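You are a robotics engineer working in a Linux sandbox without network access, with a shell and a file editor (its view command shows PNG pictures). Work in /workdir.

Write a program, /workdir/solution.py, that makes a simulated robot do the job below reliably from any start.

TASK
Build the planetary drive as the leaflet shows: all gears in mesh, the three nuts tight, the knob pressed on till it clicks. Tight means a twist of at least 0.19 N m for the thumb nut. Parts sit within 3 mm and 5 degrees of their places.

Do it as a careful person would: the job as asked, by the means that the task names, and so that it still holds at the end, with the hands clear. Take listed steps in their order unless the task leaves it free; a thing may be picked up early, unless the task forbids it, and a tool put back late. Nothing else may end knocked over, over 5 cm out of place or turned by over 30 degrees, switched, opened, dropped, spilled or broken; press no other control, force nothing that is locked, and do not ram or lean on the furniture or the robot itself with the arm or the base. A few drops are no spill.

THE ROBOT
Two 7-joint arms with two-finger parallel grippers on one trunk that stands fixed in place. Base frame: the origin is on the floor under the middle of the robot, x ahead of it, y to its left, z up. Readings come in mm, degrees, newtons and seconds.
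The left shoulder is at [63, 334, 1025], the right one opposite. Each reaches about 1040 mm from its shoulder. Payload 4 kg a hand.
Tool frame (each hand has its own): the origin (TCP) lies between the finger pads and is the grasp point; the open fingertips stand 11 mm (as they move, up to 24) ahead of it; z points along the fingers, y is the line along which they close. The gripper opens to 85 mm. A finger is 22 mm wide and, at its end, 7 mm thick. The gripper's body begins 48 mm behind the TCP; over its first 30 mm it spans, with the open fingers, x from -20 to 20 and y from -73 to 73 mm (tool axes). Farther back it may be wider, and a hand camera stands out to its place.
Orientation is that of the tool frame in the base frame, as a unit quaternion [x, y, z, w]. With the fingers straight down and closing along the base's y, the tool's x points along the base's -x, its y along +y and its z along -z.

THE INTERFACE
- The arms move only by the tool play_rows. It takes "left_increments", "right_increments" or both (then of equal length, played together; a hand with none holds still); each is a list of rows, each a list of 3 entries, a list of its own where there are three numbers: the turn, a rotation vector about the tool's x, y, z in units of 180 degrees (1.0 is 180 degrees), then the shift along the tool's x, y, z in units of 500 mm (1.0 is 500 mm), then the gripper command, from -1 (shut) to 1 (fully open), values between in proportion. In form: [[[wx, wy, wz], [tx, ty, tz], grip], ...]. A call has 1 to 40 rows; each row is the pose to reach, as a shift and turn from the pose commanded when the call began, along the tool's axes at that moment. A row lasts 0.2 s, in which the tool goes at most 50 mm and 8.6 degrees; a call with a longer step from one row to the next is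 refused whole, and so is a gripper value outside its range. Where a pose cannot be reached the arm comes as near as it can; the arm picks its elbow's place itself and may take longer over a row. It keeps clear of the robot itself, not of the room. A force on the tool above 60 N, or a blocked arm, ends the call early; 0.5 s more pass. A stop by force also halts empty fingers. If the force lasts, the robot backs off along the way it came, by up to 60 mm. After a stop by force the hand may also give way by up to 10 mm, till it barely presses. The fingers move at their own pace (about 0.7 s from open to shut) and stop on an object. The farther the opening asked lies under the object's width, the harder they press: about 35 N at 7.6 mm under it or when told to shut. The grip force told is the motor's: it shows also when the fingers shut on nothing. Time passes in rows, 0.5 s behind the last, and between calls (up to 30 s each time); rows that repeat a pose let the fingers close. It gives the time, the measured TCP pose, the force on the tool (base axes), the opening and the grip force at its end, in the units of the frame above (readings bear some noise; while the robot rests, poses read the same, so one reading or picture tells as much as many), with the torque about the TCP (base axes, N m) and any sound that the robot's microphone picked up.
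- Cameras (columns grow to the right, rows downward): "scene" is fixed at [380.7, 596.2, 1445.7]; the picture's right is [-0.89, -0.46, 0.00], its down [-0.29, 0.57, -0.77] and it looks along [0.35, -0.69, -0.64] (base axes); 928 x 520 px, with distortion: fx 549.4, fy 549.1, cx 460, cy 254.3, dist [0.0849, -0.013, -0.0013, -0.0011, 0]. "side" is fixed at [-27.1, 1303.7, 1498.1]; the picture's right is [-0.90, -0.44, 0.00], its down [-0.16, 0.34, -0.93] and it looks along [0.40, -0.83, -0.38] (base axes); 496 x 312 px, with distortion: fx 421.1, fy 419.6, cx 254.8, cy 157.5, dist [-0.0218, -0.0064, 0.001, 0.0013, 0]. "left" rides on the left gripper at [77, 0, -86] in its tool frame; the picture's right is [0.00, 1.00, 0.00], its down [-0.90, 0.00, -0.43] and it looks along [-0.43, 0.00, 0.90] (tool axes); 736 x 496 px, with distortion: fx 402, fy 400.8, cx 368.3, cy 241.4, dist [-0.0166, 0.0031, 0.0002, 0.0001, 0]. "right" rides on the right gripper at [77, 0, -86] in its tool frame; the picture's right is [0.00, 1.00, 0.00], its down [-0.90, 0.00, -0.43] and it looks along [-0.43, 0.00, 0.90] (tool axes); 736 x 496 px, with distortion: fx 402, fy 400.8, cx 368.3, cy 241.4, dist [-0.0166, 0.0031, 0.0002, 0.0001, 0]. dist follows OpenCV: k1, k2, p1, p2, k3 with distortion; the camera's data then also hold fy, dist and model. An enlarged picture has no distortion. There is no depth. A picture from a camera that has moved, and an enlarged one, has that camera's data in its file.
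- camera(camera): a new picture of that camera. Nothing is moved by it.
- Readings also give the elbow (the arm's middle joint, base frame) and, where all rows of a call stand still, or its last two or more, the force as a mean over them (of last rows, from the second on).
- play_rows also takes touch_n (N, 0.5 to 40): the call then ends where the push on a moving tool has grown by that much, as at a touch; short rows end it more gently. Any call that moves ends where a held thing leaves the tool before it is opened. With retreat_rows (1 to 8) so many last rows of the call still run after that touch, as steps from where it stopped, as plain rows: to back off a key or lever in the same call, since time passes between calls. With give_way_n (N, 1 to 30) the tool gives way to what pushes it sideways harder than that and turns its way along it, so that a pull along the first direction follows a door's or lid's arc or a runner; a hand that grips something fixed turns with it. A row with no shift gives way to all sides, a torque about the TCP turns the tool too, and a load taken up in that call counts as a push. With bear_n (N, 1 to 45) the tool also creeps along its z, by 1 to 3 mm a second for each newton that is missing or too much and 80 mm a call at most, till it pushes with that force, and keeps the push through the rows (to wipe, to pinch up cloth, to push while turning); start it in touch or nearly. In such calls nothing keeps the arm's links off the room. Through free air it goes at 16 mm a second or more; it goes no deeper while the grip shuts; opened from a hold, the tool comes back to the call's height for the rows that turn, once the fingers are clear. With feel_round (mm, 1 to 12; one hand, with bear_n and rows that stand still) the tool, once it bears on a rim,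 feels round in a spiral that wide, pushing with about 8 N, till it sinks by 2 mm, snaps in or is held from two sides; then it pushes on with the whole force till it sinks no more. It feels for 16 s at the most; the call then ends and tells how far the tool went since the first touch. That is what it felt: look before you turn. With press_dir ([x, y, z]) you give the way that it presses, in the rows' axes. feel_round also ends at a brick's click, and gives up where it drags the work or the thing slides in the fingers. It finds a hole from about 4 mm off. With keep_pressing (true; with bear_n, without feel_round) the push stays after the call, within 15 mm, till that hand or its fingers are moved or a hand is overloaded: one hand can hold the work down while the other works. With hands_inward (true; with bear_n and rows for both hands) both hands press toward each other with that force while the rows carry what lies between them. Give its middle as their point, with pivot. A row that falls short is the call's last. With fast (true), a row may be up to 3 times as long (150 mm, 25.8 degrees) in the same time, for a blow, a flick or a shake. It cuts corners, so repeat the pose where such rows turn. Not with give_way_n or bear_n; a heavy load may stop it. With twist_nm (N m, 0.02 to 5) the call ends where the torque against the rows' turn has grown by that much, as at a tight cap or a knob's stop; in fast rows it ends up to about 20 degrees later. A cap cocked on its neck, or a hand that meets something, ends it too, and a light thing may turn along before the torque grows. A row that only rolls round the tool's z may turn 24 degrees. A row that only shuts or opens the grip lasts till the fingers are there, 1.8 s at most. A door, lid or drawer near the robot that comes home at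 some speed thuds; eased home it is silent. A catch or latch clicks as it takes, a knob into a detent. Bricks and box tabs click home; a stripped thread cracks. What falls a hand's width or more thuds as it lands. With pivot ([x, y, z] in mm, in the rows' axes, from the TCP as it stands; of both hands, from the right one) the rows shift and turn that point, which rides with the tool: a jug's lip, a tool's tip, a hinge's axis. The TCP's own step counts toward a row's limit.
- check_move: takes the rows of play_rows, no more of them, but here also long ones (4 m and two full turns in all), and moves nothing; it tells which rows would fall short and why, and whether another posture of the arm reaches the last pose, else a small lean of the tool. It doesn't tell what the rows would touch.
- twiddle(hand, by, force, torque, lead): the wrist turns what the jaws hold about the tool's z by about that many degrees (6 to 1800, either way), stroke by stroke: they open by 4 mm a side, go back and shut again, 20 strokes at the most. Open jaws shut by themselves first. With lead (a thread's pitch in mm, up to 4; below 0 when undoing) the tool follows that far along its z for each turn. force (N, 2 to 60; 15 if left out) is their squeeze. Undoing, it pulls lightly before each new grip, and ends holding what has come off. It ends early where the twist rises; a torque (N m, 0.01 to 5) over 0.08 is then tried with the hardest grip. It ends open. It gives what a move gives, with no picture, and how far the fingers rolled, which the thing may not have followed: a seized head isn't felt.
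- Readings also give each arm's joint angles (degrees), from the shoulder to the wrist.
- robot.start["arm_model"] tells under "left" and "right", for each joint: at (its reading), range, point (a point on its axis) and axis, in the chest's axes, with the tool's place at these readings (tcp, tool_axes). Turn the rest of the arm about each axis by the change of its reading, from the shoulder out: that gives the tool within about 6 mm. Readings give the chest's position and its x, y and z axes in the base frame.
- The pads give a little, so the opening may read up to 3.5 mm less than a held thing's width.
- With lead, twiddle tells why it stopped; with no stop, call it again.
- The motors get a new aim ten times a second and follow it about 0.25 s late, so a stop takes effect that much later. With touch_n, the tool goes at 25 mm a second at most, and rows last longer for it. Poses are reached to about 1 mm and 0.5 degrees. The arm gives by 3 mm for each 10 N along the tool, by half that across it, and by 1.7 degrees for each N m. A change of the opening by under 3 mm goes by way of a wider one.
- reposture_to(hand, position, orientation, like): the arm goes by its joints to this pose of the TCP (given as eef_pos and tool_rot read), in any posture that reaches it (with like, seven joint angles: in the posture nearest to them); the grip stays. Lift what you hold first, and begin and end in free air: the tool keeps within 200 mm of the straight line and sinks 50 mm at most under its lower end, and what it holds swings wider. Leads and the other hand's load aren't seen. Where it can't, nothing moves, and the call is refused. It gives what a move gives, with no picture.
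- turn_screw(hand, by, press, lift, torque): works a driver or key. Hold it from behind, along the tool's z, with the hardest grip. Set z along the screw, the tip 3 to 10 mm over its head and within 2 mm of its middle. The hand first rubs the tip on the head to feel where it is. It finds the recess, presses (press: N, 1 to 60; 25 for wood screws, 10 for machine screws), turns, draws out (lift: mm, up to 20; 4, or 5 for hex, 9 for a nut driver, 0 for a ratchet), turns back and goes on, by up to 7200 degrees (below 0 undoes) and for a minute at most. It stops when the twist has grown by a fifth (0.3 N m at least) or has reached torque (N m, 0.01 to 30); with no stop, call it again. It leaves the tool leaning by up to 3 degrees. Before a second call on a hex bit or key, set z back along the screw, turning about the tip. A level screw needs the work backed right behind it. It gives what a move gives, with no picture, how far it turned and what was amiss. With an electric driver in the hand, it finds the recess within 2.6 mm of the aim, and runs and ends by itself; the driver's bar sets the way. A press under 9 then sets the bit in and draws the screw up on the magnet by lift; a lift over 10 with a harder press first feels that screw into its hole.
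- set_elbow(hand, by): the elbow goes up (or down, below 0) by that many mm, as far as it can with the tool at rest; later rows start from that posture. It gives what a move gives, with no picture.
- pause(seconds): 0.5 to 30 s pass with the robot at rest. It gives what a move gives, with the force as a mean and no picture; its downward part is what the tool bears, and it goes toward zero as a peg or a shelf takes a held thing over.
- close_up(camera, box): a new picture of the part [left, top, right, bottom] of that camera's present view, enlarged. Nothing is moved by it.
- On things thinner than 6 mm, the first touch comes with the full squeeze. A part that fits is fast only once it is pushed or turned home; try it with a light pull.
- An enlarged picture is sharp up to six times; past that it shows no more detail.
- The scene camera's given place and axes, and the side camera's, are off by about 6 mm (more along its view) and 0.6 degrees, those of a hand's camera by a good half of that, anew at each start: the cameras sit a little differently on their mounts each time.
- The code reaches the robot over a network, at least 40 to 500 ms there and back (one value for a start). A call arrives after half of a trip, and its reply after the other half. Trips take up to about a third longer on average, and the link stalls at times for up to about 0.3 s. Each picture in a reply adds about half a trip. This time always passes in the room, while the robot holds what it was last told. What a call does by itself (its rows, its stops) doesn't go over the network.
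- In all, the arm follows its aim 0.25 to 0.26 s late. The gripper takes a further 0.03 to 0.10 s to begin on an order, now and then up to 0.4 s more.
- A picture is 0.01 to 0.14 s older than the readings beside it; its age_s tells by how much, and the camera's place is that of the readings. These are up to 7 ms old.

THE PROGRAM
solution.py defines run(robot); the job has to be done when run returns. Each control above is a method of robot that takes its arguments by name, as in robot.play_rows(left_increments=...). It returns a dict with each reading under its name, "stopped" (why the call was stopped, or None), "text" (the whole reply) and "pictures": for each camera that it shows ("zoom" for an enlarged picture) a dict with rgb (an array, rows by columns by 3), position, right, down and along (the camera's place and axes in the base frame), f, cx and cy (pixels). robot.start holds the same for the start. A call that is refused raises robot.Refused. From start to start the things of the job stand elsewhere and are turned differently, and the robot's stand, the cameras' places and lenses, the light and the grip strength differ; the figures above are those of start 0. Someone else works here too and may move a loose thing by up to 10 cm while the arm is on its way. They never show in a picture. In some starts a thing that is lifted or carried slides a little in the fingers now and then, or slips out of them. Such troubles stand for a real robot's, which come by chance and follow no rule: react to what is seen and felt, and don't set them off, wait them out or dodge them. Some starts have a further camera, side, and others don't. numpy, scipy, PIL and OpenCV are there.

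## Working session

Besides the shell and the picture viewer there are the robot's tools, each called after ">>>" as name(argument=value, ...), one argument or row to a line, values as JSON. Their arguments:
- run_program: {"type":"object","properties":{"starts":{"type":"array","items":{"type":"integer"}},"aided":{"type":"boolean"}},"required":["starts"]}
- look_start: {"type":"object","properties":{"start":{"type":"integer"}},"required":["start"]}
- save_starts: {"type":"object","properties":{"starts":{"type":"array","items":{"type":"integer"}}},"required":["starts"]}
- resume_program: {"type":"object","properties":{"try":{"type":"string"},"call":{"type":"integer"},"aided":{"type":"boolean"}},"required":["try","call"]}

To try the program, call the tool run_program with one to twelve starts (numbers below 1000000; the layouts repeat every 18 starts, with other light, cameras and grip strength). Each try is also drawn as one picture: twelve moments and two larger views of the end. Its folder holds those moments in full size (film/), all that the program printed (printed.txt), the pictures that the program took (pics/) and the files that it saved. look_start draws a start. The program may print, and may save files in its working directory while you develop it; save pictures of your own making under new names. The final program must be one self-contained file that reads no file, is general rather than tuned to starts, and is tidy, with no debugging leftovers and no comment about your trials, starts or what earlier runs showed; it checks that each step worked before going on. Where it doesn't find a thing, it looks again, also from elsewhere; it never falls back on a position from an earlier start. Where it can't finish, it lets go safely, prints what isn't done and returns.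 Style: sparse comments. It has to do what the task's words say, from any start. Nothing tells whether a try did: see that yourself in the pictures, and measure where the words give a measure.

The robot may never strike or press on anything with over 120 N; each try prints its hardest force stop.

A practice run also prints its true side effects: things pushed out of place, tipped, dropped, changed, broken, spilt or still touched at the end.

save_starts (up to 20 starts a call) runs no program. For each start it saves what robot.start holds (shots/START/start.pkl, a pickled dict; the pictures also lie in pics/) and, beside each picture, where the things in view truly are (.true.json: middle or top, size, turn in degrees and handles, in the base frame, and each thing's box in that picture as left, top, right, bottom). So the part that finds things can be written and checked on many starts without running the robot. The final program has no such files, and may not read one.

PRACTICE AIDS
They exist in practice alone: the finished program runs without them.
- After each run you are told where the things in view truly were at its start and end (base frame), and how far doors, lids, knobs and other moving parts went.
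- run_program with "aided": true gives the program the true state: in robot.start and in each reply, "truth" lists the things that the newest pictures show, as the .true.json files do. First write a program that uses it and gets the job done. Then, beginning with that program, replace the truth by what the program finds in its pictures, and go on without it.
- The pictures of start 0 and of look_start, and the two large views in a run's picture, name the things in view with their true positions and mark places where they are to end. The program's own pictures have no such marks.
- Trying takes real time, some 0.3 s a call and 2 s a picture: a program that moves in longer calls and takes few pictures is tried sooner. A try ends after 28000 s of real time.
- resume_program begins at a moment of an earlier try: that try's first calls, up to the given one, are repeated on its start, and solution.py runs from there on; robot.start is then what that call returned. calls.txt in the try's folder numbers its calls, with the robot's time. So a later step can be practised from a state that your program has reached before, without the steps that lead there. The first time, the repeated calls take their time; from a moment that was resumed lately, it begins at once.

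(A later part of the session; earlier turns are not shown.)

```bash
cd /workdir && cat src/g_grasp.py
```

```text
# ---------------------------------------------------------------- handling a part

HOVER, PLAY, SPIN_STEP = 60, 3.5, 15
FAIR = 0.38   # the share of its edges by which a part is recognised


@dataclass
class Grasp:
    tool: Pose      # in the part's frame
    width: float
    opening: float
    cost: float


def stack(poses):
    return np.array([pose.p for pose in poses]), np.array([pose.R for pose in poses])


def spins(pose, period=0):
    return [pose.turned(turn(a * Z), pose.p) for a in np.arange(0, 359.9, period or SPIN_STEP)]


def helix(start, about, angle, pace=ROW_TURN):
    """The rows that turn a nut clockwise by angle, down a thread of 1 mm pitch."""
    angles = np.linspace(0, angle, int(abs(angle) / pace) + 2)[1:]
    return [start.turned(turn(-a * Z), about) + -a / 360 * Z for a in angles]


def side_grips(shape, band, lean, standing):
    """Places (out, up) for the fingertips' middle that put a band between pads leant by lean, and their costs."""
    half, bottom, top = band
    out, up = np.array(list(product(np.arange(-9, 10.), np.arange(bottom - 6, top + 6.)))).T
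    sin, cos = np.sin(np.radians(lean)), np.cos(np.radians(lean))
    along = np.linspace(bottom, top, 20) - up[:, None]
    x, z = along * sin - out[:, None] * cos, -along * cos - out[:, None] * sin
    held = np.clip(np.minimum(11 - abs(x), 0.7 - z) / 3.7, 0, 1).mean(1)
    good = held * (top - bottom) > 2.5
    if half < shape.radius - 5 and shape is not RING:
        good &= (up - 11 * abs(sin) >= bottom + 2) & (cos > 0)
    good &= up - 11 * abs(sin) >= 0.7 + 2 * cos if standing else out * np.sign(sin) + 11 * abs(cos) < shape.radius - 1
    cost = 5 * (1 - held) ** 2 + (x.mean(1) / 16) ** 2 + (z.mean(1) / 60) ** 2
    return out[good], up[good], cost[good]


def grip_families(part, standing):
    """Yields (tool axes, fingertip places, their costs, width, family) in the part's frame.

    With these grips the part can be set down standing, or else lying."""
    shape, up = part.shape, part.pose.R[2]
    for band in shape.bands[:1] if standing else shape.bands:
        if shape is RING:
            bearings = np.arange(0, 360, 2 * shape.period) + 90
        elif shape.teeth and band[0] > 20:
            bearings = np.arange(0, 360, shape.period / 2) + 90
        else:
            bearings = np.arange(0, 360, 15) + heading(up)
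        for lean in range(-48, 73, 8) if standing else np.outer((-1, 1), range(40, 141, 10)).flat:
            out, rise, cost = side_grips(shape, band, lean, standing)
            for (bearing, R), rim in product(zip(bearings, stance(bearings, lean)), (-67.6, 67.6) if shape is RING else (0,)):
                if len(cost) and R[:, 2] @ up < -0.35:
                    tips = out[:, None] * toward(bearing) + rise[:, None] * Z + rim * R[:, 1]
                    yield R, tips, cost, 2 * band[0], (lean, rim)
    if not standing and abs(up[2]) < 0.5 and shape.height < 25:
        for lean, side in product(range(-60, 61, 10), (-1, 1)):
            z = turn(lean * Z) @ unit(-up * [1, 1, 0])
            deep, off = np.array(list(product((2.5, 4, 5), (-6, -3, 0, 3, 6)))).T
            R = np.array([np.cross(side * Z, z), side * Z, z]).T
            tips = shape.height / 2 * Z + deep[:, None] * z + off[:, None] * R[:, 0]
            yield R, tips, 2 + 2 / deep + (off / 12) ** 2, shape.height, ("ends", lean)


class Hand(Arm):
    def grasps(self, part, standing=True):
        """The best few grasps of each family that touch nothing else."""
        obstacles, options = self.obstacles(part), []
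        near = [o for o in obstacles if o.distance(part.middle) < part.shape.radius + 40]
        for (R, tips, cost, width, family), play in product(grip_families(part, standing), (5, 2)):
            sides = np.outer((-1, 1), (width / 2, width / 2 + play + 7)).ravel()
            edges = np.array([*product((-11, -4, 4, 11), sides, [0]), *product((-11, 11), sides, [-8])])
            gap = clearance(near, part.pose.world(tips[:, None] + edges @ R.T))
            total = np.where(gap < 1, np.inf, cost + 1.5 * np.exp(1.2 - gap)) + (5 - play) / 3
            best = total.argmin()
            if np.isfinite(total[best]):
                tool = Pose(tips[best] - fingertip(width) * R[:, 2], R)
                options.append((family, Grasp(tool, width, width + 2 * play, total[best])))
        for opening in {grasp.opening for _, grasp in options}:
            batch = [grasp for _, grasp in options if grasp.opening == opening]
            p, R = stack([part.pose @ grasp.tool for grasp in batch])
            costs = self.effort(p, R, opening, obstacles, 0.8) + self.effort(p + HOVER * Z, R, opening, obstacles, 1)
            for grasp, cost in zip(batch, costs):
                grasp.cost += cost / 2
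        families = {}
        for family, grasp in sorted(options, key=lambda option: option[1].cost):
            if np.isfinite(grasp.cost):
                families.setdefault(family, []).append(grasp)
        return [grasp for family in families.values() for grasp in family[:3]]

    def choose(self, part, onward, standing):
        """The grasps that allow what is to follow. Of a reversible part, the better end counts as its top."""
        options = []
        for pose in [part.pose] + [part.pose @ Pose(part.shape.height * Z, turn(180 * X))] * part.shape.reversible:
            part.pose = pose
            grasps = self.grasps(part, standing)
            for grasp in grasps:
                grasp.cost += onward(self, grasp)
            options.append(((pose, grasps), min([grasp.cost for grasp in grasps], default=np.inf)))
        (part.pose, grasps), _ = min(options, key=second)
        return [grasp for grasp in grasps if np.isfinite(grasp.cost)]

    def costs_to_put(self, part, tool, width, places, sweep=0):
        """What it costs to bring a part held by tool to each of the places, and to turn it clockwise there by sweep."""
        p, R = stack([place @ tool for place in places])
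        cost = self.effort(p, R, width + 2 * PLAY, self.obstacles(part), 0.8) + self.postures(p + 50 * Z, R)[1].min(1)
        return np.max([np.roll(cost / 2, n) for n in range(1 + sweep // SPIN_STEP)], 0)

    def glance(self, part):
        """Views of a part from where the hand is."""
        return self.room.screened([self.close_up(part.middle, max(part.shape.radius, part.shape.height / 2) + 11)], part)

    def feel(self, depth, force, pace=2.):
        """Goes down by depth, or up, till the force grows. True if it went all the way."""
        path = line(self.aim, self.aim + -depth * Z, shift=pace)
        return self.play(path + path[-1:], touch_n=force)

    def lift(self, height):
        """Goes straight up, but leaves a load behind that proves to be fast."""
        part, top = self.load, self.aim + height * Z
        fast = part and not any(self.feel(-10, 5) for _ in range(2)) and self.holds()
        if fast:
            part.doubt = 1
            self.release()
        clear = self.aim + np.clip(top.p[2] - self.aim.p[2], 0, 20) * Z
        self.play(line(self.aim, clear, shift=7) + line(clear, top, shift=18) + [top])
        if fast:
            raise Trouble(f"the {part.shape.name} doesn't come away")

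    def reach_for(self, part, grasps, sweep=0):
        """Brings the open fingers round a part, by the cheapest of the grasps to which there is a way."""
        for grasp in sorted((grasp for grasp in grasps if np.isfinite(grasp.cost)), key=lambda grasp: grasp.cost)[:10]:
            goal = part.pose @ grasp.tool
            if self.opening != grasp.opening:
                self.grip(grasp.opening)
            if self.go(goal + HOVER * Z, [goal] + helix(goal, part.pose.p, sweep)):
                break
        else:
            raise Trouble(f"the {self.side} arm finds no way to the {part.shape.name}")
        pose, score = fit(part.shape, part.pose, self.glance(part), (1.2, 0.8, 0.5), (0, 1))
        if score < 0.3 or norm(pose.p - part.pose.p) > 2:
            part.doubt = 2
            raise Trouble(f"the {part.shape.name} is no longer where it was")
        clear = max(part.top + 3 - goal.world([[x, 0, fingertip(grasp.opening)] for x in (-11, 11)])[:, 2].min(), 5)
        self.move(goal + clear * Z, shift=15)
        if not self.play(line(goal + clear * Z, goal, shift=3) + [goal], touch_n=5) and norm(self.tcp.p - goal.p) > 2.5:
            part.doubt = 2
            raise Trouble(f"the fingers met something on their way to the {part.shape.name}")
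        return grasp

    def pick(self, part, grasps):
        grasp = self.reach_for(part, grasps)
        hold = self.tcp.inv() @ part.pose
        self.grip(grasp.width + 1, grasp.width - 3, 0, 0)
        if abs(self.width - grasp.width) > 3.5:
            self.grip(max(grasp.opening, self.width + 2 * PLAY))
            part.doubt = 2
            raise Trouble(f"the fingers missed the {part.shape.name}")
        self.load, self.hold = part, hold + (grasp.tool.inv().p - hold.p) * Y
        self.load_width = self.width
        self.lift(HOVER)
        self.gauge_load()

    def twist(self, axis):
        """The torque (N m) against a clockwise turn about an upright axis, as a mean of some readings."""
        readings = []
        for _ in range(4):
            self.read(self.robot.pause(seconds=0.5))
            readings.append(self.moment[2] + np.cross(self.tcp.p - axis, self.force)[2] / 1000)
        return np.mean(readings)

    def stroke(self, nut, seat, sweep, twist, slow=False):
        """Grips a nut, turns it toward its seat, lets go and turns back. True if it resisted with that twist."""
        start, wide, axis = self.aim, self.opening, nut.pose.p
        self.grip(wide - 7, 0, 0, 0)
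        if slow:
            twist = max(twist - self.twist(axis), 0.06)
        path = helix(start, axis, sweep, 1.5 if slow else ROW_TURN)
        self.play(path + path[-1:], twist_nm=twist)
        resisted = "torque" in str(self.reply["stopped"])
        turned = norm(rotvec(self.aim.R @ start.R.T))
        sink = -np.clip(axis[2] - seat.p[2], 0, turned / 360) * Z
        start, nut.pose, self.opening = start + sink, nut.pose + sink, wide
        if not self.play([self.aim] * 3 + helix(start, axis, turned)[-2::-1] + [start] * 2):
            raise Trouble("the hand was stopped at the thumb nut")
        return resisted

    def holds(self):
        return self.width > self.load_width / 2

    def gauge_load(self):
        """Sees how the part sits in the fingers now."""
        part, shape = self.load, self.load.shape
        if not self.holds():
            raise Trouble(f"the {shape.name} has slipped out of the fingers")
        views = self.glance(part)
        guess = self.tcp @ self.hold
        pose, score = fit(shape, guess, views, free=(0, 1, 2))
        tilted, better = fit(shape, pose, views, (1.2, 0.7, 0.4, 0.25, 0.2))
        if better > score + 0.015 * angle_between(tilted.axis, pose.axis) - 0.02:
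            pose, score = tilted, better
        if score < 0.55:
            slid = [guess.turned(turn(a * self.tcp.R[:, 1]), self.tcp.at(18)) + self.tcp.R @ (x, 0, z)
                    for a, x, z in product((-20, -10, 0, 10, 20), (-6, -3, 0, 3, 6), (-3, 0, 3, 6, 9))]
            fits = sorted((fit(shape, start, views, (2, 1.2, 0.7)) for start in slid), key=second)
            other, better = max((shaken(shape, start, views) for start, _ in fits[-3:]), key=second)
            if better > score + 0.08:
                pose, score = other, better
        if score < 0.3:
            raise Trouble(f"the {shape.name} can't be made out in the fingers")
        part.pose, self.hold = pose, self.tcp.inv() @ pose

    def carry(self, places, rise, extra=0, sweep=0):
        """Takes the load to above the best of the places, and gives that place."""
        tool = self.hold.inv()
        cost = self.costs_to_put(self.load, tool, self.width, places, sweep) + extra
        cost += norm(rotvec(stack(places)[1] @ self.load.pose.R.T)) / 200
        for i in np.argsort(cost)[:10]:
            goal = places[i] @ tool
            if np.isfinite(cost[i]) and self.go(goal + rise * Z, [goal] + helix(goal, places[i].p, sweep)):
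                return places[i]
        raise Trouble(f"the {self.load.shape.name} can't be brought to its place as it is held")

    def release(self):
        self.load = None
        self.grip(self.width - 3, self.width + 1, self.width + 2 * PLAY)

    def withdraw(self):
        """Lifts the hand clear of all that is near."""
        height = PLATE_HEIGHT + 125 if self.room.base.distance(self.tcp.p) < 90 else 100
        rise = self.room.level + height - self.tcp.p[2]
        if rise > 10:
            self.lift(rise)
```

```bash
cd /workdir && cat src/e_arm.py
```

```text
# ---------------------------------------------------------------- an arm

LENS = Pose(np.array([76.8, 0, -86]), turn(-25.57 * Y) @ turn(90 * Z))
UPPER_ARM, FOREARM, HAND = 421, 314.4, 309.5
SWIVELS = np.array([-50., -30, -12, 5, 20, 35, 52, 70])
ROW_SHIFT, ROW_TURN = 40, 7.5
OPEN = 85


def stance(bearing, lean):
    """Tool axes with the camera's side at bearing and the fingers leant from straight down toward that side."""
    bearing, lean = np.broadcast_arrays(bearing, lean)
    return turn(bearing[..., None] * Z) @ turn(-lean[..., None] * Y) @ turn(180 * X)


def line(start, end, shift=ROW_SHIFT, spin=ROW_TURN):
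    """Evenly spaced poses from start (left out) to end."""
    way = rotvec(end.R @ start.R.T)
    n = int(max(norm(end.p - start.p) / shift, norm(way) / spin)) + 1
    return [Pose(start.p + t * (end.p - start.p), turn(t * way) @ start.R) for t in np.arange(1, n + 1) / n]


def through(poses, **pace):
    return [pose for a, b in zip(poses, poses[1:]) for pose in line(a, b, **pace)]


def spread(balls, p, R):
    """The balls' centres for a stack of tool poses."""
    return p[:, None] + balls[:, :3] @ R.transpose(0, 2, 1)


class Arm:
    def __init__(self, robot, side, room):
        self.robot, self.side, self.room = robot, side, room
        model = robot.start["arm_model"][side]
        chest = Pose(np.array(robot.start["chest position"]), np.array(robot.start["chest axes"]).T)
        self.rest, self.limits = np.array(model["at"]), np.array(model["range"]).T
        self.points, self.axes = chest.world(model["point"]), unit(model["axis"]) @ chest.R.T
        self.tool = chest @ Pose(np.array(model["tcp"]), np.array(model["tool_axes"]).T)
        self.shoulder = np.r_[self.points[0, :2], self.points[1, 2]]
        self.upright, _, axes = self.chain(np.zeros(7))
        self.signs = np.sign(axes.sum(1))
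        self.other = self.load = self.hold = self.tone = None
        self.mount, self.offsets, self.opening, self.parked, self.heard = Pose(np.zeros(3)), [], OPEN, False, ""
        self.read(robot.start)
        self.first_view = self.develop(robot.start["pictures"][side])
        self.aim, self.sureness = self.tcp, 3

    # ------------ kinematics

    def chain(self, q):
        """The tool's pose and the joints' points and axes at joint angles q."""
        frame, points, axes = Pose(np.zeros(3)), [], []
        for point, axis, R in zip(self.points, self.axes, turn(self.axes * (q - self.rest)[:, None])):
            points.append(frame.world(point))
            axes.append(frame.R @ axis)
            frame = frame @ Pose(point - R @ point, R)
        return frame @ self.tool, np.array(points), np.array(axes)

    def solve(self, q, goal):
        """The joint angles for goal that the least motion from q leads to, or None."""
        for _ in range(8):
            tool, points, axes = self.chain(q)
            error = np.r_[(goal.p - tool.p) / 1000, np.radians(rotvec(goal.R @ tool.R.T))]
            if norm(error) < 5e-4:
                return q if (q > self.limits[0] + 4).all() and (q < self.limits[1] - 3).all() else None
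            J = np.c_[np.cross(axes, tool.p - points) / 1000, axes].T
            q = q + np.degrees(J.T @ np.linalg.solve(J @ J.T + 1e-5 * np.eye(6), error))
        return None

    def follow(self, q, path):
        """The joint angles along a path of rows, or None where the arm could not follow it."""
        track = [q]
        for pose in path:
            q = self.solve(q, pose)
            if q is None or abs(q - track[-1]).max() > 20:
                return None
            track.append(q)
        return track

    def strain(self, q):
        """How near a posture is to a joint's end or a singularity."""
        spare = np.minimum(q - self.limits[0], self.limits[1] - q)
        return ((np.maximum(1 - spare / [30, 20, 30, 22, 40, 15, 40], 0) ** 2).sum(-1) * 4
                + np.maximum(1 - abs(q[..., 5]) / 28, 0) ** 2 * 5 + np.maximum(1 - abs(q[..., 1]) / 15, 0) * 2
                + np.where(spare.min(-1) < 6, np.inf, 0))

    def postures(self, p, R):
        """Rough joint angles for a stack of tool poses and each place of the elbow, and what each costs."""
        wrist = (p - HAND * R[:, :, 2])[:, None]
        span, along = norm(wrist - self.shoulder)[..., None], unit(wrist - self.shoulder)
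        out = np.clip((UPPER_ARM ** 2 - FOREARM ** 2 + span ** 2) / (2 * span), 0, UPPER_ARM)
        up = unit(Z - along * along[..., 2:])
        swivel = np.radians(SWIVELS)[:, None]
        elbow = self.shoulder + out * along + np.sqrt(UPPER_ARM ** 2 - out ** 2) * (
            up * np.cos(swivel) + np.cross(up, along) * np.sin(swivel))
        frame, q = np.tile(np.eye(3), elbow.shape[:2] + (1, 1)), []
        for link in (elbow - self.shoulder, wrist - elbow, R[:, None, :, 2], (R @ self.upright.R[0])[:, None]):
            v = (link[..., None, :] @ frame)[..., 0, :]
            q += [heading(v), angle_between(v, Z)]
            bend = Rotation.from_euler("ZY", np.stack(q[-2:], -1).reshape(-1, 2), degrees=True)
            frame = frame @ bend.as_matrix().reshape(frame.shape)
        q = np.stack(q[:7], -1) * self.signs
        q = np.concatenate([q, wrap(q * [1, 1, 1, 1, 1, -1, 1] + [0, 0, 0, 0, 180, 0, 180])], 1)
        gap = clearance(self.room.fixtures, np.stack([elbow, (elbow + wrist) / 2], 2), np.array([70, 55]))
        cost = np.where(gap < 15, np.inf, np.maximum(1 - gap / 70, 0)) + ((SWIVELS - 18) / 55) ** 2
        return q, self.strain(q) + np.c_[cost, cost + 1]

    def effort(self, p, R, opening, obstacles, margin):
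        """What each of a stack of tool poses costs; infinite where it is out of reach or in something."""
        cost = self.postures(p, R)[1].min(1)
        able = np.isfinite(cost)
        if able.any():
            balls = hand_balls(opening)
            gap = clearance(obstacles, spread(balls, p[able], R[able]), balls[:, 3])
            cost[able] += np.where(gap < margin, np.inf, np.exp((margin - gap) / (1 + margin)))
        return cost

    def links(self, points):
        """Balls that cover the upper arm and forearm."""
        shoulder, elbow, wrist = points[[1, 3, 5]]
        centres = np.vstack([np.linspace(shoulder, elbow, 6)[2:], np.linspace(elbow, wrist, 5)[1:]])
        return Balls(centres, np.array([58, 58, 62, 70, 60, 54, 54, 60]))

    def body(self):
        limb = self.links(self.chain(self.q)[1])
        hand = self.tcp.world([[0, 0, -230], [15, 0, -130], [0, 0, -35]])
        return Balls(np.vstack([limb.centres, hand]), np.r_[limb.radii, 55, 85, 75] + 25)

    def obstacles(self, *ignored):
        parts = [part for part in self.room.parts if part is not self.load and part not in ignored]
        return self.room.fixtures + parts + [self.other.body()] * self.other.parked

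    def gaps(self, track, obstacles):
        """The arm's clearance at each posture of a track."""
        balls = hand_balls(self.width)
        if self.load:
            balls = np.vstack([balls, np.pad(self.hold.world(np.vstack(self.load.shape.hulls)), ((0, 0), (0, 1)))])
        tools, joints, _ = zip(*map(self.chain, track))
        limbs = [self.links(points) for points in joints]
        hands = np.array([tool.world(balls[:, :3]) for tool in tools])
        return np.minimum(clearance(obstacles, hands, balls[:, 3]),
                          clearance(obstacles, np.array([limb.centres for limb in limbs]), limbs[0].radii))

    # ------------ readings and pictures

    def read(self, reply):
        self.reply = reply
        self.reading = np.array(reply[self.side + "_eef_pos"])
        offset = np.mean(self.offsets, 0) if self.offsets else 0
        self.tcp = Pose(self.reading + offset, Rotation.from_quat(reply[self.side + "_tool_rot"]).as_matrix())
        self.q = np.array(reply[self.side + "_joint angles"])
        self.width = reply[self.side + "_gripper_width"]
        self.force, self.moment = (np.array(reply[self.side + name]) for name in ("_wrist_force", "_moment"))
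        self.heard += str(reply.get("heard", ""))
        if self.load:
            self.load.pose = self.tcp @ self.hold

    def develop(self, picture):
        """Makes a view of a hand picture; its camera's place tells the tool's pose best."""
        view = View(picture, self.mount, self.tone)
        self.tcp = view.given @ LENS.inv()
        self.offsets.append(self.tcp.p - self.reading)
        view.foreground = [Fingers(self.tcp, self.width)]
        return view

    def picture(self):
        return self.develop(self.robot.camera(camera=self.side)["pictures"][self.side])

    def close_up(self, point, radius):
        lens = self.first_view
        point = lens.pose.world((self.tcp @ LENS @ self.mount).local(point))
        reply = self.robot.close_up(camera=self.side, box=lens.box(point, radius))
        return self.develop(reply["pictures"]["zoom"])

    # ------------ motion

    def arrived(self, aim, stopped):
        """Keeps track of the commanded pose, from which rows count; the arm rests a little off it."""
        lag = self.tcp.p - aim.p
        free = norm(self.force) < 2
        self.sureness = 1 if stopped or free and norm(lag) > 3 else min(self.sureness + free, 8)
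        self.aim = Pose(aim.p + lag * (stopped or free) / self.sureness, self.tcp.R)

    def play(self, path, openings=None, **options):
        """Plays poses as rows. False if the arm was stopped."""
        openings = [self.opening] * len(path) if openings is None else list(openings)
        for i in range(0, len(path), 40):
            steps = [self.aim.inv() @ pose for pose in path[i:i + 40]]
            rows = [[(rotvec(step.R) / 180).tolist(), (step.p / 500).tolist(), float(np.clip(w / 42.5 - 1, -1, 1))]
                    for step, w in zip(steps, openings[i:])]
            self.read(self.robot.play_rows(**{self.side + "_increments": rows}, **options))
            stopped = bool(self.reply["stopped"]) or "out of reach" in self.reply["text"]
            self.opening = openings[i + len(rows) - 1]
            self.arrived(self.aim @ steps[-1], stopped or "bear_n" in options)
            if stopped:
                return False
        return True

    def move(self, *poses, **pace):
        """Goes straight through the poses in free air and lets the arm settle."""
        path = through([self.aim, *poses], **pace)
        if not self.play(path + path[-1:]):
            raise Trouble(f"the {self.side} arm was stopped: {self.reply['stopped'] or 'out of reach'}")

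    def grip(self, *openings):
        self.play([self.aim] * len(openings), openings)

    def reposture(self, q):
        goal = self.chain(q)[0]
        self.read(self.robot.reposture_to(hand=self.side, position=(goal.p - np.mean(self.offsets, 0)).tolist(),
                                          orientation=Rotation.from_matrix(goal.R).as_quat().tolist(),
                                          like=q.tolist()))
        self.arrived(goal, True)
        if self.reply["stopped"]:
            raise Trouble(f"the {self.side} arm was stopped: {self.reply['stopped']}")

    def routes(self, goal, onward):
        """Ways to goal that keep clear and leave a posture fit for the onward poses: (poses, posture, poses)."""
        obstacles = self.obstacles() + [self.other.body()] * (not self.other.parked)
        sequel = through([goal, *onward])

        def clear(track, margin):
            if track is None:
                return False
            gaps = self.gaps(track, obstacles)
            ramp = 2. * np.arange(len(gaps))
            return (gaps >= np.minimum(margin, np.minimum(gaps[0] + ramp, gaps[-1] + ramp[::-1]) - 4)).all()

        def fit_for_sequel(q):
            track = self.follow(q, sequel)
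            limbs = [self.links(self.chain(q)[1]) for q in track or ()]
            return bool(limbs) and all(clearance(obstacles, limb.centres, limb.radii) > 8 for limb in limbs)

        rough, costs = (a[0] for a in self.postures(goal.p[None], goal.R[None]))
        top = max(self.tcp.p[2], goal.p[2])
        detours = [[]] + [[pose + (top + rise - pose.p[2]) * Z for pose in (self.tcp, goal)]
                          for rise in (0, 25, 60, 120)]
        for detour in detours:
            track = self.follow(self.q, through([self.tcp, *detour, goal], shift=15, spin=5))
            steady = track and min(abs(q[5]) for q in track) > 14 and self.strain(track[-1]) < costs.min() + 1.5
            if steady and clear(track, 12) and fit_for_sequel(track[-1]):
                yield [*detour, goal], None, []
        costs = costs + abs(rough - self.q).max(1) / 150
        ends = [self.solve(rough[i], goal) for i in np.argsort(costs)[:8] if np.isfinite(costs[i])]
        ends = [q for q in ends if q is not None and fit_for_sequel(q)]
        detours += [[pose + (top + rise - pose.p[2]) * Z + back * unit((self.room.open_air - pose.p) * [1, 1, 0])
                     for pose in (self.tcp, goal)] for rise, back in ((60, 70), (120, 150))]
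        for end, detour in product(ends, detours):
            out = self.follow(self.q, through([self.tcp, *detour[:1]], shift=15))
            back = self.follow(end, through([goal, *detour[1:]], shift=15))
            if out and back:
                middle = np.linspace(out[-1], back[-1], int(abs(back[-1] - out[-1]).max() / 2) + 2)
                if clear(out + list(middle) + back[::-1], 20):
                    yield detour[:1], back[-1], [goal] * len(detour[1:])

    def go(self, goal, onward=()):
        """Travels to goal round the obstacles. False if no way is found."""
        for before, posture, after in self.routes(goal, onward):
            self.parked = False
            if before:
                self.move(*before)
            if posture is not None:
                try:
                    self.reposture(posture)
                except self.robot.Refused:
                    continue
            if after:
                self.move(*after)
            return True
        return False

    def viewpoints(self, point, distances, sideways=(-24, -12, 0, 12, 24)):
        """Tool poses from which the camera sees point, with their costs and the camera's places."""
        turns, leans, across, distance = np.array(list(product(
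            range(-180, 180, 30), (-15, 0, 12, 25, 38, 50), sideways, distances)), float).T
        R = stance(heading(point - self.shoulder) + turns, leans)
        sight = unit(np.c_[np.tan(np.radians(across)), np.full(len(R), -0.12), np.ones(len(R))]) @ LENS.R.T
        eyes = point - distance[:, None] * (R @ sight[..., None])[..., 0]
        p = eyes - R @ LENS.p
        obstacles = self.obstacles()
        cost = self.effort(p, R, OPEN, obstacles, 15)
        q, costs = self.postures(p, R)
        able = np.isfinite(cost)
        cost[able] += (costs + abs(q - self.q).max(-1) / 60).min(1)[able] - costs.min(1)[able]
        lines = point + unit(eyes - point)[:, None] * np.arange(40, 160, 12)[:, None]
        blocked = clearance([o for o in obstacles if o.distance(point) > 5], lines) < 10
        return p, R, cost + 5 * blocked + (distance / distances[0] - 1) * 2, eyes

    def go_to_best(self, p, R, cost, why):
        for i in np.argsort(cost)[:12]:
            if np.isfinite(cost[i]) and self.go(Pose(p[i], R[i])):
                if self.opening < OPEN and not self.load:
                    self.grip(OPEN)
                return
        raise Trouble(f"the {self.side} arm finds no way to {why}")

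    def look(self, point, radius, earlier=(), slant=20):
        """A close view of point, from another side than the earlier views."""
        near = max(175, 2.4 * radius)
        p, R, cost, eyes = self.viewpoints(point, (near, 1.3 * near, 1.7 * near))
        cost += ((angle_between(eyes - point, Z) - slant) / 18) ** 2
        for view in earlier:
            cost += (np.maximum(42 - angle_between(eyes - point, view.pose.p - point), 0) / 8) ** 2
        self.go_to_best(p, R, cost, "a viewpoint")
        return self.close_up(point, radius)

    def overlook(self, point):
        """A wide view of point from high above."""
        p, R, cost, eyes = self.viewpoints(point, (420, 350), sideways=(-12, 0, 12))
        cost += (420 - norm(eyes - point)) / 50 + (angle_between(eyes - point, Z) / 15) ** 2
        self.go_to_best(p, R, cost, "a viewpoint")
        view = self.picture()
        view.foreground += [copy(self.load)] if self.load else []
        return view

    def calibrate(self, point):
        """Finds how the camera sits on its mount, from views of point with the hand turned many ways."""
        views, used = [], []
        for _ in range(9):
            p, R, cost, eyes = self.viewpoints(point, (300, 380), sideways=(-15, 0, 15))
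            cost = cost / 2 + (np.maximum(angle_between(eyes - point, Z) - 30, 0) / 12) ** 2
            for other in used:
                cost += 4 * np.exp(-(norm(rotvec(R @ other.T)) / 50) ** 2)
                cost += 2 * np.exp(-(angle_between(R[:, :, 2], other[:, 2]) / 25) ** 2)
            self.go_to_best(p, R, cost, "a viewpoint")
            views.append(self.picture())
            used.append(self.tcp.R)
            if len(views) >= 6:
                self.mount, doubt = solve_mount(views)
                if doubt < 0.25:
                    break
        cells = grid(self.room.bench, (0, 0), (self.room.depth, WORK_WIDTH), 8)
        self.tone = bench_colour(np.vstack([sample(view.chroma(), view.project(cells))[view.sees(cells)] for view in views]))
        for view in views:
            view.pose, view.tone = view.given @ self.mount, self.tone
        return views

    def park(self):
        """Draws the hand back beside its shoulder, out of the other arm's way."""
        if self.parked:
            return
        bearings, reach, turns = np.array(list(product(range(-60, 150, 15), (330, 400), range(-180, 180, 30))), float).T
        p = self.shoulder + reach[:, None] * toward(bearings) + (self.room.level + 270 - self.shoulder[2]) * Z
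        R = stance(bearings + turns, 0)
        outward = self.room.bench.R[:, 1] * (1 if self.side == "left" else -1)
        cost = self.effort(p, R, OPEN, self.obstacles(), 25) + norm(rotvec(R @ self.tcp.R.T)) / 120
        self.go_to_best(p, R, cost + abs((p - self.shoulder) @ outward - 170) / 60, "its resting place")
        self.parked = True
```

```bash
cd /workdir && cat src/f_survey.py src/d_zlocate.py
```

```text
# ---------------------------------------------------------------- the bench and what lies on it

CELL, WORK_WIDTH = 2, 1020
LEAFLET_SLOPE, LEAFLET_HEIGHT = 60.5, 270


def bench_colour(colours):
    """The bench's colour among samples of chroma: the bluest that is common."""
    counts, *edges = np.histogram2d(colours[:, 0], colours[:, 1], 60, [[-0.6, 0.6]] * 2)
    counts = cv2.GaussianBlur(counts, (0, 0), 1)
    peaks = np.argwhere((counts == cv2.dilate(counts, np.ones((5, 5)))) & (counts >= 0.08 * counts.max()))
    peak = peaks[(peaks[:, 1] - peaks[:, 0]).argmax()]
    return np.median(colours[norm(colours[:, :2] - edges[0][peak] - 0.01) < 0.07], 0)


def disc(radius):
    return cv2.getStructuringElement(cv2.MORPH_ELLIPSE, (2 * int(radius) + 1,) * 2)


def opened(mask, radius):
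    return cv2.morphologyEx(mask.astype(np.uint8), cv2.MORPH_OPEN, disc(radius)) > 0


def grown(mask, radius):
    return cv2.dilate(mask.astype(np.uint8), disc(radius)) > 0


def blobs(mask, least=1):
    """The connected patches of a mask, the largest first."""
    _, labels, stats, _ = cv2.connectedComponentsWithStats(mask.astype(np.uint8))
    return [labels == i + 1 for i in np.argsort(-stats[1:, 4]) if stats[i + 1, 4] >= least]


def grid(frame, low, high, cell):
    u, v = np.meshgrid(*(np.arange(a, b, cell) for a, b in zip(low, high)), indexing="ij")
    return frame.world(np.dstack([u, v, np.zeros_like(u)]))


class Plan:
    """A level seen from above: for each cell and tint, the share of the views that show that tint there."""

    def __init__(self, cells, views, screens=()):
        self.cells, votes = cells, {}
        hulls = [hull for screen in screens for hull in screen.hulls()]
        for view in views:
            pixels = view.project(cells).astype(np.float32)
            free = np.pad(1 - view.silhouette(hulls)[2:-2, 2:-2], 2)
            weight = sample(cv2.erode(free, disc(2)), pixels) * np.maximum(unit(view.pose.p - cells)[..., 2] - 0.6, 0)
            for name, mask in view.tints.items():
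                votes[name] = votes.get(name, 0) + weight * sample(mask, pixels)
        self.share = {name: vote / np.maximum(votes["any"], 1e-3) for name, vote in votes.items()}

    def around(self, share, inner, outer):
        """The mean of share over a ring round each cell."""
        ticks = np.arange(-(outer // CELL), outer // CELL + 1) * CELL
        r = np.hypot(*np.meshgrid(ticks, ticks))
        kernel = (r >= inner) & (r <= outer)
        return cv2.filter2D(share.astype(float), -1, kernel / kernel.sum())

    def peaks(self, response, least, apart, most):
        found = []
        while response.max() > least and len(found) < most:
            spot = self.cells.reshape(-1, 3)[response.argmax()]
            found.append((spot, response.max()))
            response = np.where(norm(self.cells - spot) < apart, 0, response)
        return found

    def candidates(self, shape, free, most):
        """The spots that look most like the shape, and how much."""
        inner, outer = {RING: (64, 75), COVER: (0, 10), SUN: (0, 18), PLANET: (0, 22)}.get(shape, (0, shape.radius))
        return self.peaks(self.around(self.share[shape.tint] * free, inner, outer), 0.5 if shape is SUN else 0.35,
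                          1.9 * outer, most)


class Room:
    """The bench's frame has its origin at the front right corner, x toward the back wall and y to the left."""

    def __init__(self):
        self.parts, self.furniture, self.boards = [], [], []
        self.base = None

    @property
    def level(self):
        return self.bench.p[2]

    @property
    def open_air(self):
        return self.bench.world([0, 450, 250])

    @property
    def fixtures(self):
        far = 3000
        top, back_wall = Box(self.bench, (-3, -far, -far), (far, far, 0)), Box(self.bench, (self.depth, -far, -far), (far,) * 3)
        side_wall, doorway = Box(self.bench, (-far,) * 3, (far, -2, far)), Box(self.bench, (-far,) * 3, (-45, 35, far))
        trunk = Box(Pose(np.zeros(3)), (-100, -420, 0), (130, 420, 900))
        return [top, back_wall, side_wall, doorway, trunk] + self.furniture + self.boards

    def floor(self, points):
        points = points * [1, 1, 0] + (self.level + 4) * Z
        return self.level + BOARD_HEIGHT * (clearance(self.boards, points[..., None, :]) < 0)

    def screened(self, views, part):
        """The views without the places where other parts hide this one."""
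        others = [other for other in self.parts if other is not part and not other.doubt
                  and (other is not self.base or part.middle[2] < other.pose.p[2])]
        return [view.behind([other for other in others if other.distance(
            np.linspace(part.middle, view.pose.p, 30)).min() < part.shape.radius + 8]) for view in views]

    def move_base(self, pose):
        """Notes a new pose of the base and of all that is mounted on it, and the bench's height under it."""
        old, rise = self.base.pose, (pose.p[2] - PLATE_HEIGHT - self.level) * Z
        self.bench += rise
        for box in self.furniture + self.boards:
            box.pose += rise
        for part in self.parts:
            if part.mounted:
                part.pose = part.pose.turned(turn(wrap(pose.yaw - old.yaw, 120) * Z), old.p) + (pose.p - old.p)

    def cells(self, height):
        return grid(self.bench + height * Z, (-50, -50), (self.depth + 50, WORK_WIDTH), CELL)

    def within(self, points, border):
        x, y, _ = np.moveaxis(self.bench.local(points), -1, 0)
        return (x > border) & (x < self.depth - border) & (y > border)

    def sketch(self, view):
        """A first idea of the bench, from a fixed camera; the ring's size gives its height."""
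        colours = view.chroma(1.5)
        reds = blobs(opened(colours[..., 0] - np.median(colours[..., 0]) > 0.75, 1), 300)
        if not reds:
            raise Trouble("the ring gear is not in sight")
        rim = view.on_level(np.argwhere(grown(reds[0], 1))[:, ::-1], 0)
        width = np.ptp(rim @ unit(np.cross(Z, rim.mean(0) - view.pose.p)))
        ring = view.pose.p + (rim.mean(0) - view.pose.p) * 2 * RING.radius / width - 18 * Z
        cells = grid(Pose(ring), (-900, -900), (900, 900), 4)
        seen, plan = view.sees(cells), sample(colours, view.project(cells))
        close = seen & (norm(cells - ring) < 300)
        plan -= bench_colour(plan[close])
        blue = opened(seen & (norm(plan[..., :2]) < 0.09) & (plan[..., 2] > -0.7), 1)
        joined = blobs(grown(blue | (seen & (plan[..., 1] < -0.4) & (plan[..., 2] > -0.7)), 1))
        top = max(joined, key=lambda patch: np.sum(patch & close)) & blue
        soft = cv2.GaussianBlur(top.astype(np.float32), (0, 0), 3)
        slope = (np.gradient(soft, axis=0) + 1j * np.gradient(soft, axis=1))[~grown(~seen, 8)]
        votes = [np.sum(abs(slope) * np.exp(-(wrap(np.angle(slope, True) - a, 90) / 3) ** 2)) for a in range(90)]
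        R = turn((heading(ring) + wrap(np.argmax(votes) - heading(ring), 90)) * Z)
        spots = cells[top] @ R
        _, row, counts = np.unique(spots[:, 0] // 16, return_inverse=True, return_counts=True)
        low, high = np.percentile(spots[counts[row] > 0.08 * counts.max()], [0.4, 99.6], axis=0)
        self.bench, self.depth = Pose(R @ low, R), high[0] - low[0]
        self.furniture = [Box(self.bench, (0, 0, 0), (self.depth, 3000, 110)),
                          Box(self.bench, (0.57 * self.depth, 0, 0), (self.depth, 3000, 500), LEAFLET_SLOPE)]

    def find_base(self, views):
        """Finds the drive base; the first time, that also tells the bench's height."""
        plan = Plan(self.cells(PLATE_HEIGHT), views)
        body = plan.share["any"] - plan.share["bench"] - plan.share["wood"] - plan.share["green"]
        response = (plan.around(body, 0, 70) - 0.7 * plan.around(body, 88, 110)) * self.within(plan.cells, 60)
        rises, free = ((0,), FLAT) if self.base else ((-12, 0, 12), UPRIGHT)
        fits = [fit(replace(BASE, trio=None), Pose(spot + rise * Z), views, (14, 9, 6, 4, 2.5, 1.5), free)
                for (spot, _), rise in product(plan.peaks(response, 0.3, 80, 3), rises)]
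        pose, score = max(fits, key=second, default=(None, 0))
        if score < 0.3:
            raise Trouble("the drive base is not in sight")
        turns = [pose.spun(heading(pose.p) + yaw) for yaw in range(-60, 60, 6)]
        pose, _ = max((fit(BASE, guess, views, (2.5, 1.5), free) for guess in turns), key=second)
        if self.base:
            self.move_base(pose)
        else:
            self.bench += (pose.p[2] - PLATE_HEIGHT - self.level) * Z
            self.base = Part(BASE, pose, mounted=True)
            self.parts.append(self.base)

    def footprint(self, spots, height, slope=90):
        (_, _), _, yaw = cv2.minAreaRect(spots[:, :2].astype(np.float32))
        frame = Pose(self.bench.p, turn((self.bench.yaw + wrap(yaw - self.bench.yaw, 90)) * Z))
        local = frame.local(spots)[:, :2]
        return Box(frame, np.r_[local.min(0) - 1, 0], np.r_[local.max(0) + 1, height], slope)

    def furnish(self, views):
        """Measures the bench's edges, the boards, the leaflets and whatever else stands about."""
        plan = Plan(self.cells(2), views)
        spots = plan.cells[opened(plan.share["bench"] > 0.4, 2)]

        def profiles(yaw):
            return [np.histogram(v, np.arange(v.min() - 4, v.max() + 6, CELL)) for v in (spots @ turn(yaw * Z)).T[:2]]

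        yaw = max(self.bench.yaw + np.arange(-3.9, 4, 0.2),
                  key=lambda yaw: sum(np.sum(np.diff(counts) ** 2.) for counts, _ in profiles(yaw)))
        xs, ys = (edges[:-1][counts > 0.22 * counts.max()] for counts, edges in profiles(yaw))
        R = turn(yaw * Z)
        self.bench, self.depth = Pose(R @ [xs[0], ys[0], self.level], R), np.ptp(xs)

        plan = Plan(self.cells(BOARD_HEIGHT), views)
        share, cells = plan.share, plan.cells
        wood = opened((share["wood"] > 0.4) & self.within(cells, 0), 2)
        self.boards = [self.footprint(cells[patch & wood], BOARD_HEIGHT) for patch in blobs(grown(wood, 7), 3000)]
        solid = (share["bench"] < 0.12) & (share["wood"] + share["blue"] + share["red"] < 0.7) & self.within(cells, 4)
        solid = binary_fill_holes(~opened(~solid, 1))
        self.furniture = [Box(self.bench, (0, WORK_WIDTH, 0), (self.depth, 3000, 130)),
                          Box(self.bench, (0.57 * self.depth, WORK_WIDTH, 0), (self.depth, 3000, 500), LEAFLET_SLOPE)]
        for patch in blobs(opened(solid & (self.base.distance(cells) > 4), 8)):
            x, y, _ = self.bench.local(cells[patch]).max(0)
            if share["green"][patch].mean() > 0.4:
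                self.furniture.append(self.footprint(cells[patch], 30))
            elif x > self.depth - 70 and patch.sum() * CELL ** 2 > 8000:
                core = opened(patch, 24)
                self.furniture.append(self.footprint(cells[core if core.any() else patch], LEAFLET_HEIGHT, LEAFLET_SLOPE))
            elif y > WORK_WIDTH - 20:
                self.furniture.append(self.footprint(cells[patch], 130))

    def spot_parts(self, views, near=None):
        """Adds a rough guess for each thing on the bench that looks like a part and isn't known yet."""
        plan = Plan(self.cells(12), views, [part for part in self.parts if part.mounted] + self.furniture[2:])
        cells = plan.cells
        free = self.within(cells, 3) & (clearance(self.furniture, cells[..., None, :] - 11 * Z) > 2)
        if near is not None:
            free &= norm((cells - near)[..., :2]) < 220

        def beside(part):
            gap = norm((cells - part.middle)[..., :2])
            return (gap > part.shape.radius + 3) | (gap < 58) & (part.shape is RING)

        for part in self.parts:
            free &= beside(part)
        for shape, count in KIT.items():
            doubts = [part.doubt for part in self.parts if part.shape is shape]
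            if doubts.count(0) == count:
                continue
            missing = max(count - len(doubts), 0)
            spots = plan.candidates(shape, free, 6 if shape is COVER else missing + 1)
            found = [(Pose(np.r_[spot[:2], self.floor(spot)]), likeness) for spot, likeness in spots]
            if shape is COVER:
                fits = [fit(replace(COVER, trio=None), Pose(np.r_[pose.p[:2], self.level + rise]), views, (4, 2.5, 1.5),
                            UPRIGHT) for pose, _ in found for rise in (0, BOARD_HEIGHT)]
                found = [(pose, score) for pose, score in sorted(fits, key=second)[-1:] if score > 0.35]
            found = [Part(shape, pose, doubt=3.5 - likeness) for pose, likeness in found]
            self.parts += found
            for part in found[:missing]:
                free &= beside(part)

    def spot_on_base(self, views, shape):
        """Adds rough guesses for a part that may have fallen onto the base."""
        mounted = [part for part in self.parts if part.mounted and part is not self.base]
        top = 21 if any(part.shape is COVER for part in mounted) else 8 if len(mounted) > 3 else 0
        alike = [part for part in mounted if part.shape.tint == shape.tint and part.shape is not COVER]
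        plan = Plan(self.cells(PLATE_HEIGHT + top + 8), views, alike)
        for spot, likeness in plan.candidates(shape, norm((plan.cells - self.base.pose.p)[..., :2]) < 75 + shape.radius, 2):
            self.parts.append(Part(shape, Pose(spot - 8 * Z), doubt=4.5 - likeness))


# ---------------------------------------------------------------- how a part lies

SHRINK = 4


def attitudes(shape):
    most = 45 if shape.radius > 30 else 90 if shape.reversible else 180
    return [turn(tilt * toward(bearing)) for tilt in range(0, most + 1, 15)
            for bearing in np.linspace(0, 360, 1 + int(23 * np.sin(np.radians(tilt))), endpoint=False)]


def patch_map(view, shape):
    """For a shrunk picture: +1 where it has the shape's tint, -1 where it has another."""
    vote = 2 * view.tints[shape.tint].astype(np.float32) - view.tints["any"]
    return cv2.resize(vote, tuple(view.size // SHRINK), interpolation=cv2.INTER_AREA)


def rough_poses(shape, guess, views):
    """Poses near guess that cover the patches of the shape's tint: the upright one, then the best first."""
    guess = Part(shape, guess)
    shifts = np.array(list(product(np.arange(-10, 11), np.arange(-10, 11), (-8, -4, 0, 4, 8))), float)
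    maps, found = [patch_map(view, shape) for view in views], []
    for R in attitudes(shape):
        part = Part(shape, Pose(guess.middle - R[:, 2] * shape.height / 2, R))
        part.pose += (guess.foot - part.foot) * Z
        total = 0
        for view, patches in zip(views, maps):
            mask = view.silhouette(part.hulls()[shape is COVER:], SHRINK)
            x, y, w, h = cv2.boundingRect(mask)
            if w:
                response = cv2.matchTemplate(np.pad(patches, 40), mask[y:y + h, x:x + w].astype(np.float32), cv2.TM_CCORR)
                moves = (view.project(part.middle + shifts) - view.project(part.middle)) / SHRINK
                total += sample(response, moves[None] + [x + 40, y + 40])[0] / view.scale(guess.middle) ** 2
        found.append((part.pose + shifts[np.argmax(total)], np.max(total)))
    return [pose for pose, _ in found[:1] + sorted(found[1:], key=second, reverse=True)]


def best_turn(shape, pose, views, free=FREE):
    """Fits a shape whose turn about its own axis is unknown."""
    if shape.period:
        turns = np.linspace(0, shape.period, 5 if shape.teeth else 24, endpoint=False)
        pose, _ = max((fit(shape, pose.spun(yaw), views, (1.5, 1, 0.6), free) for yaw in turns), key=second)
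    return fit(shape, pose, views, (0.8, 0.5, 0.3, 0.2), free)


def shaken(shape, pose, views):
    """The best fit from pose and from poses a little off it."""
    middle = pose.at(shape.height / 2)
    starts = [pose.turned(turn(pose.R @ toward(a) * 110 / shape.radius), middle) for a in range(0, 360, 60)]
    starts += [pose + way * pose.axis for way in (-1.5, 0, 1.5)]
    return max((fit(shape, start, views, (1.2, 0.8, 0.5, 0.3, 0.2)) for start in starts), key=second)


def locate(shape, guess, views):
    """The pose of a part that lies near guess, any way up, and the share of its edges found there."""
    large, fits = shape.radius > 30, []
    for start in [guess] + rough_poses(shape, guess, views)[:20 if shape.period else 80]:
        if large or not shape.teeth:
            start, _ = fit(replace(shape, teeth=0, trio=None), start, views, (5, 3, 1.8, 1.2, 0.8)[0 if large else 2:])
        fits.append(best_turn(shape, start, views))
        if shape.period and fits[-1][1] > (0.65 if large else 0.5):
            break
    return max((shaken(shape, pose, views) for pose, _ in sorted(fits, key=second)[-4:]), key=second)
```

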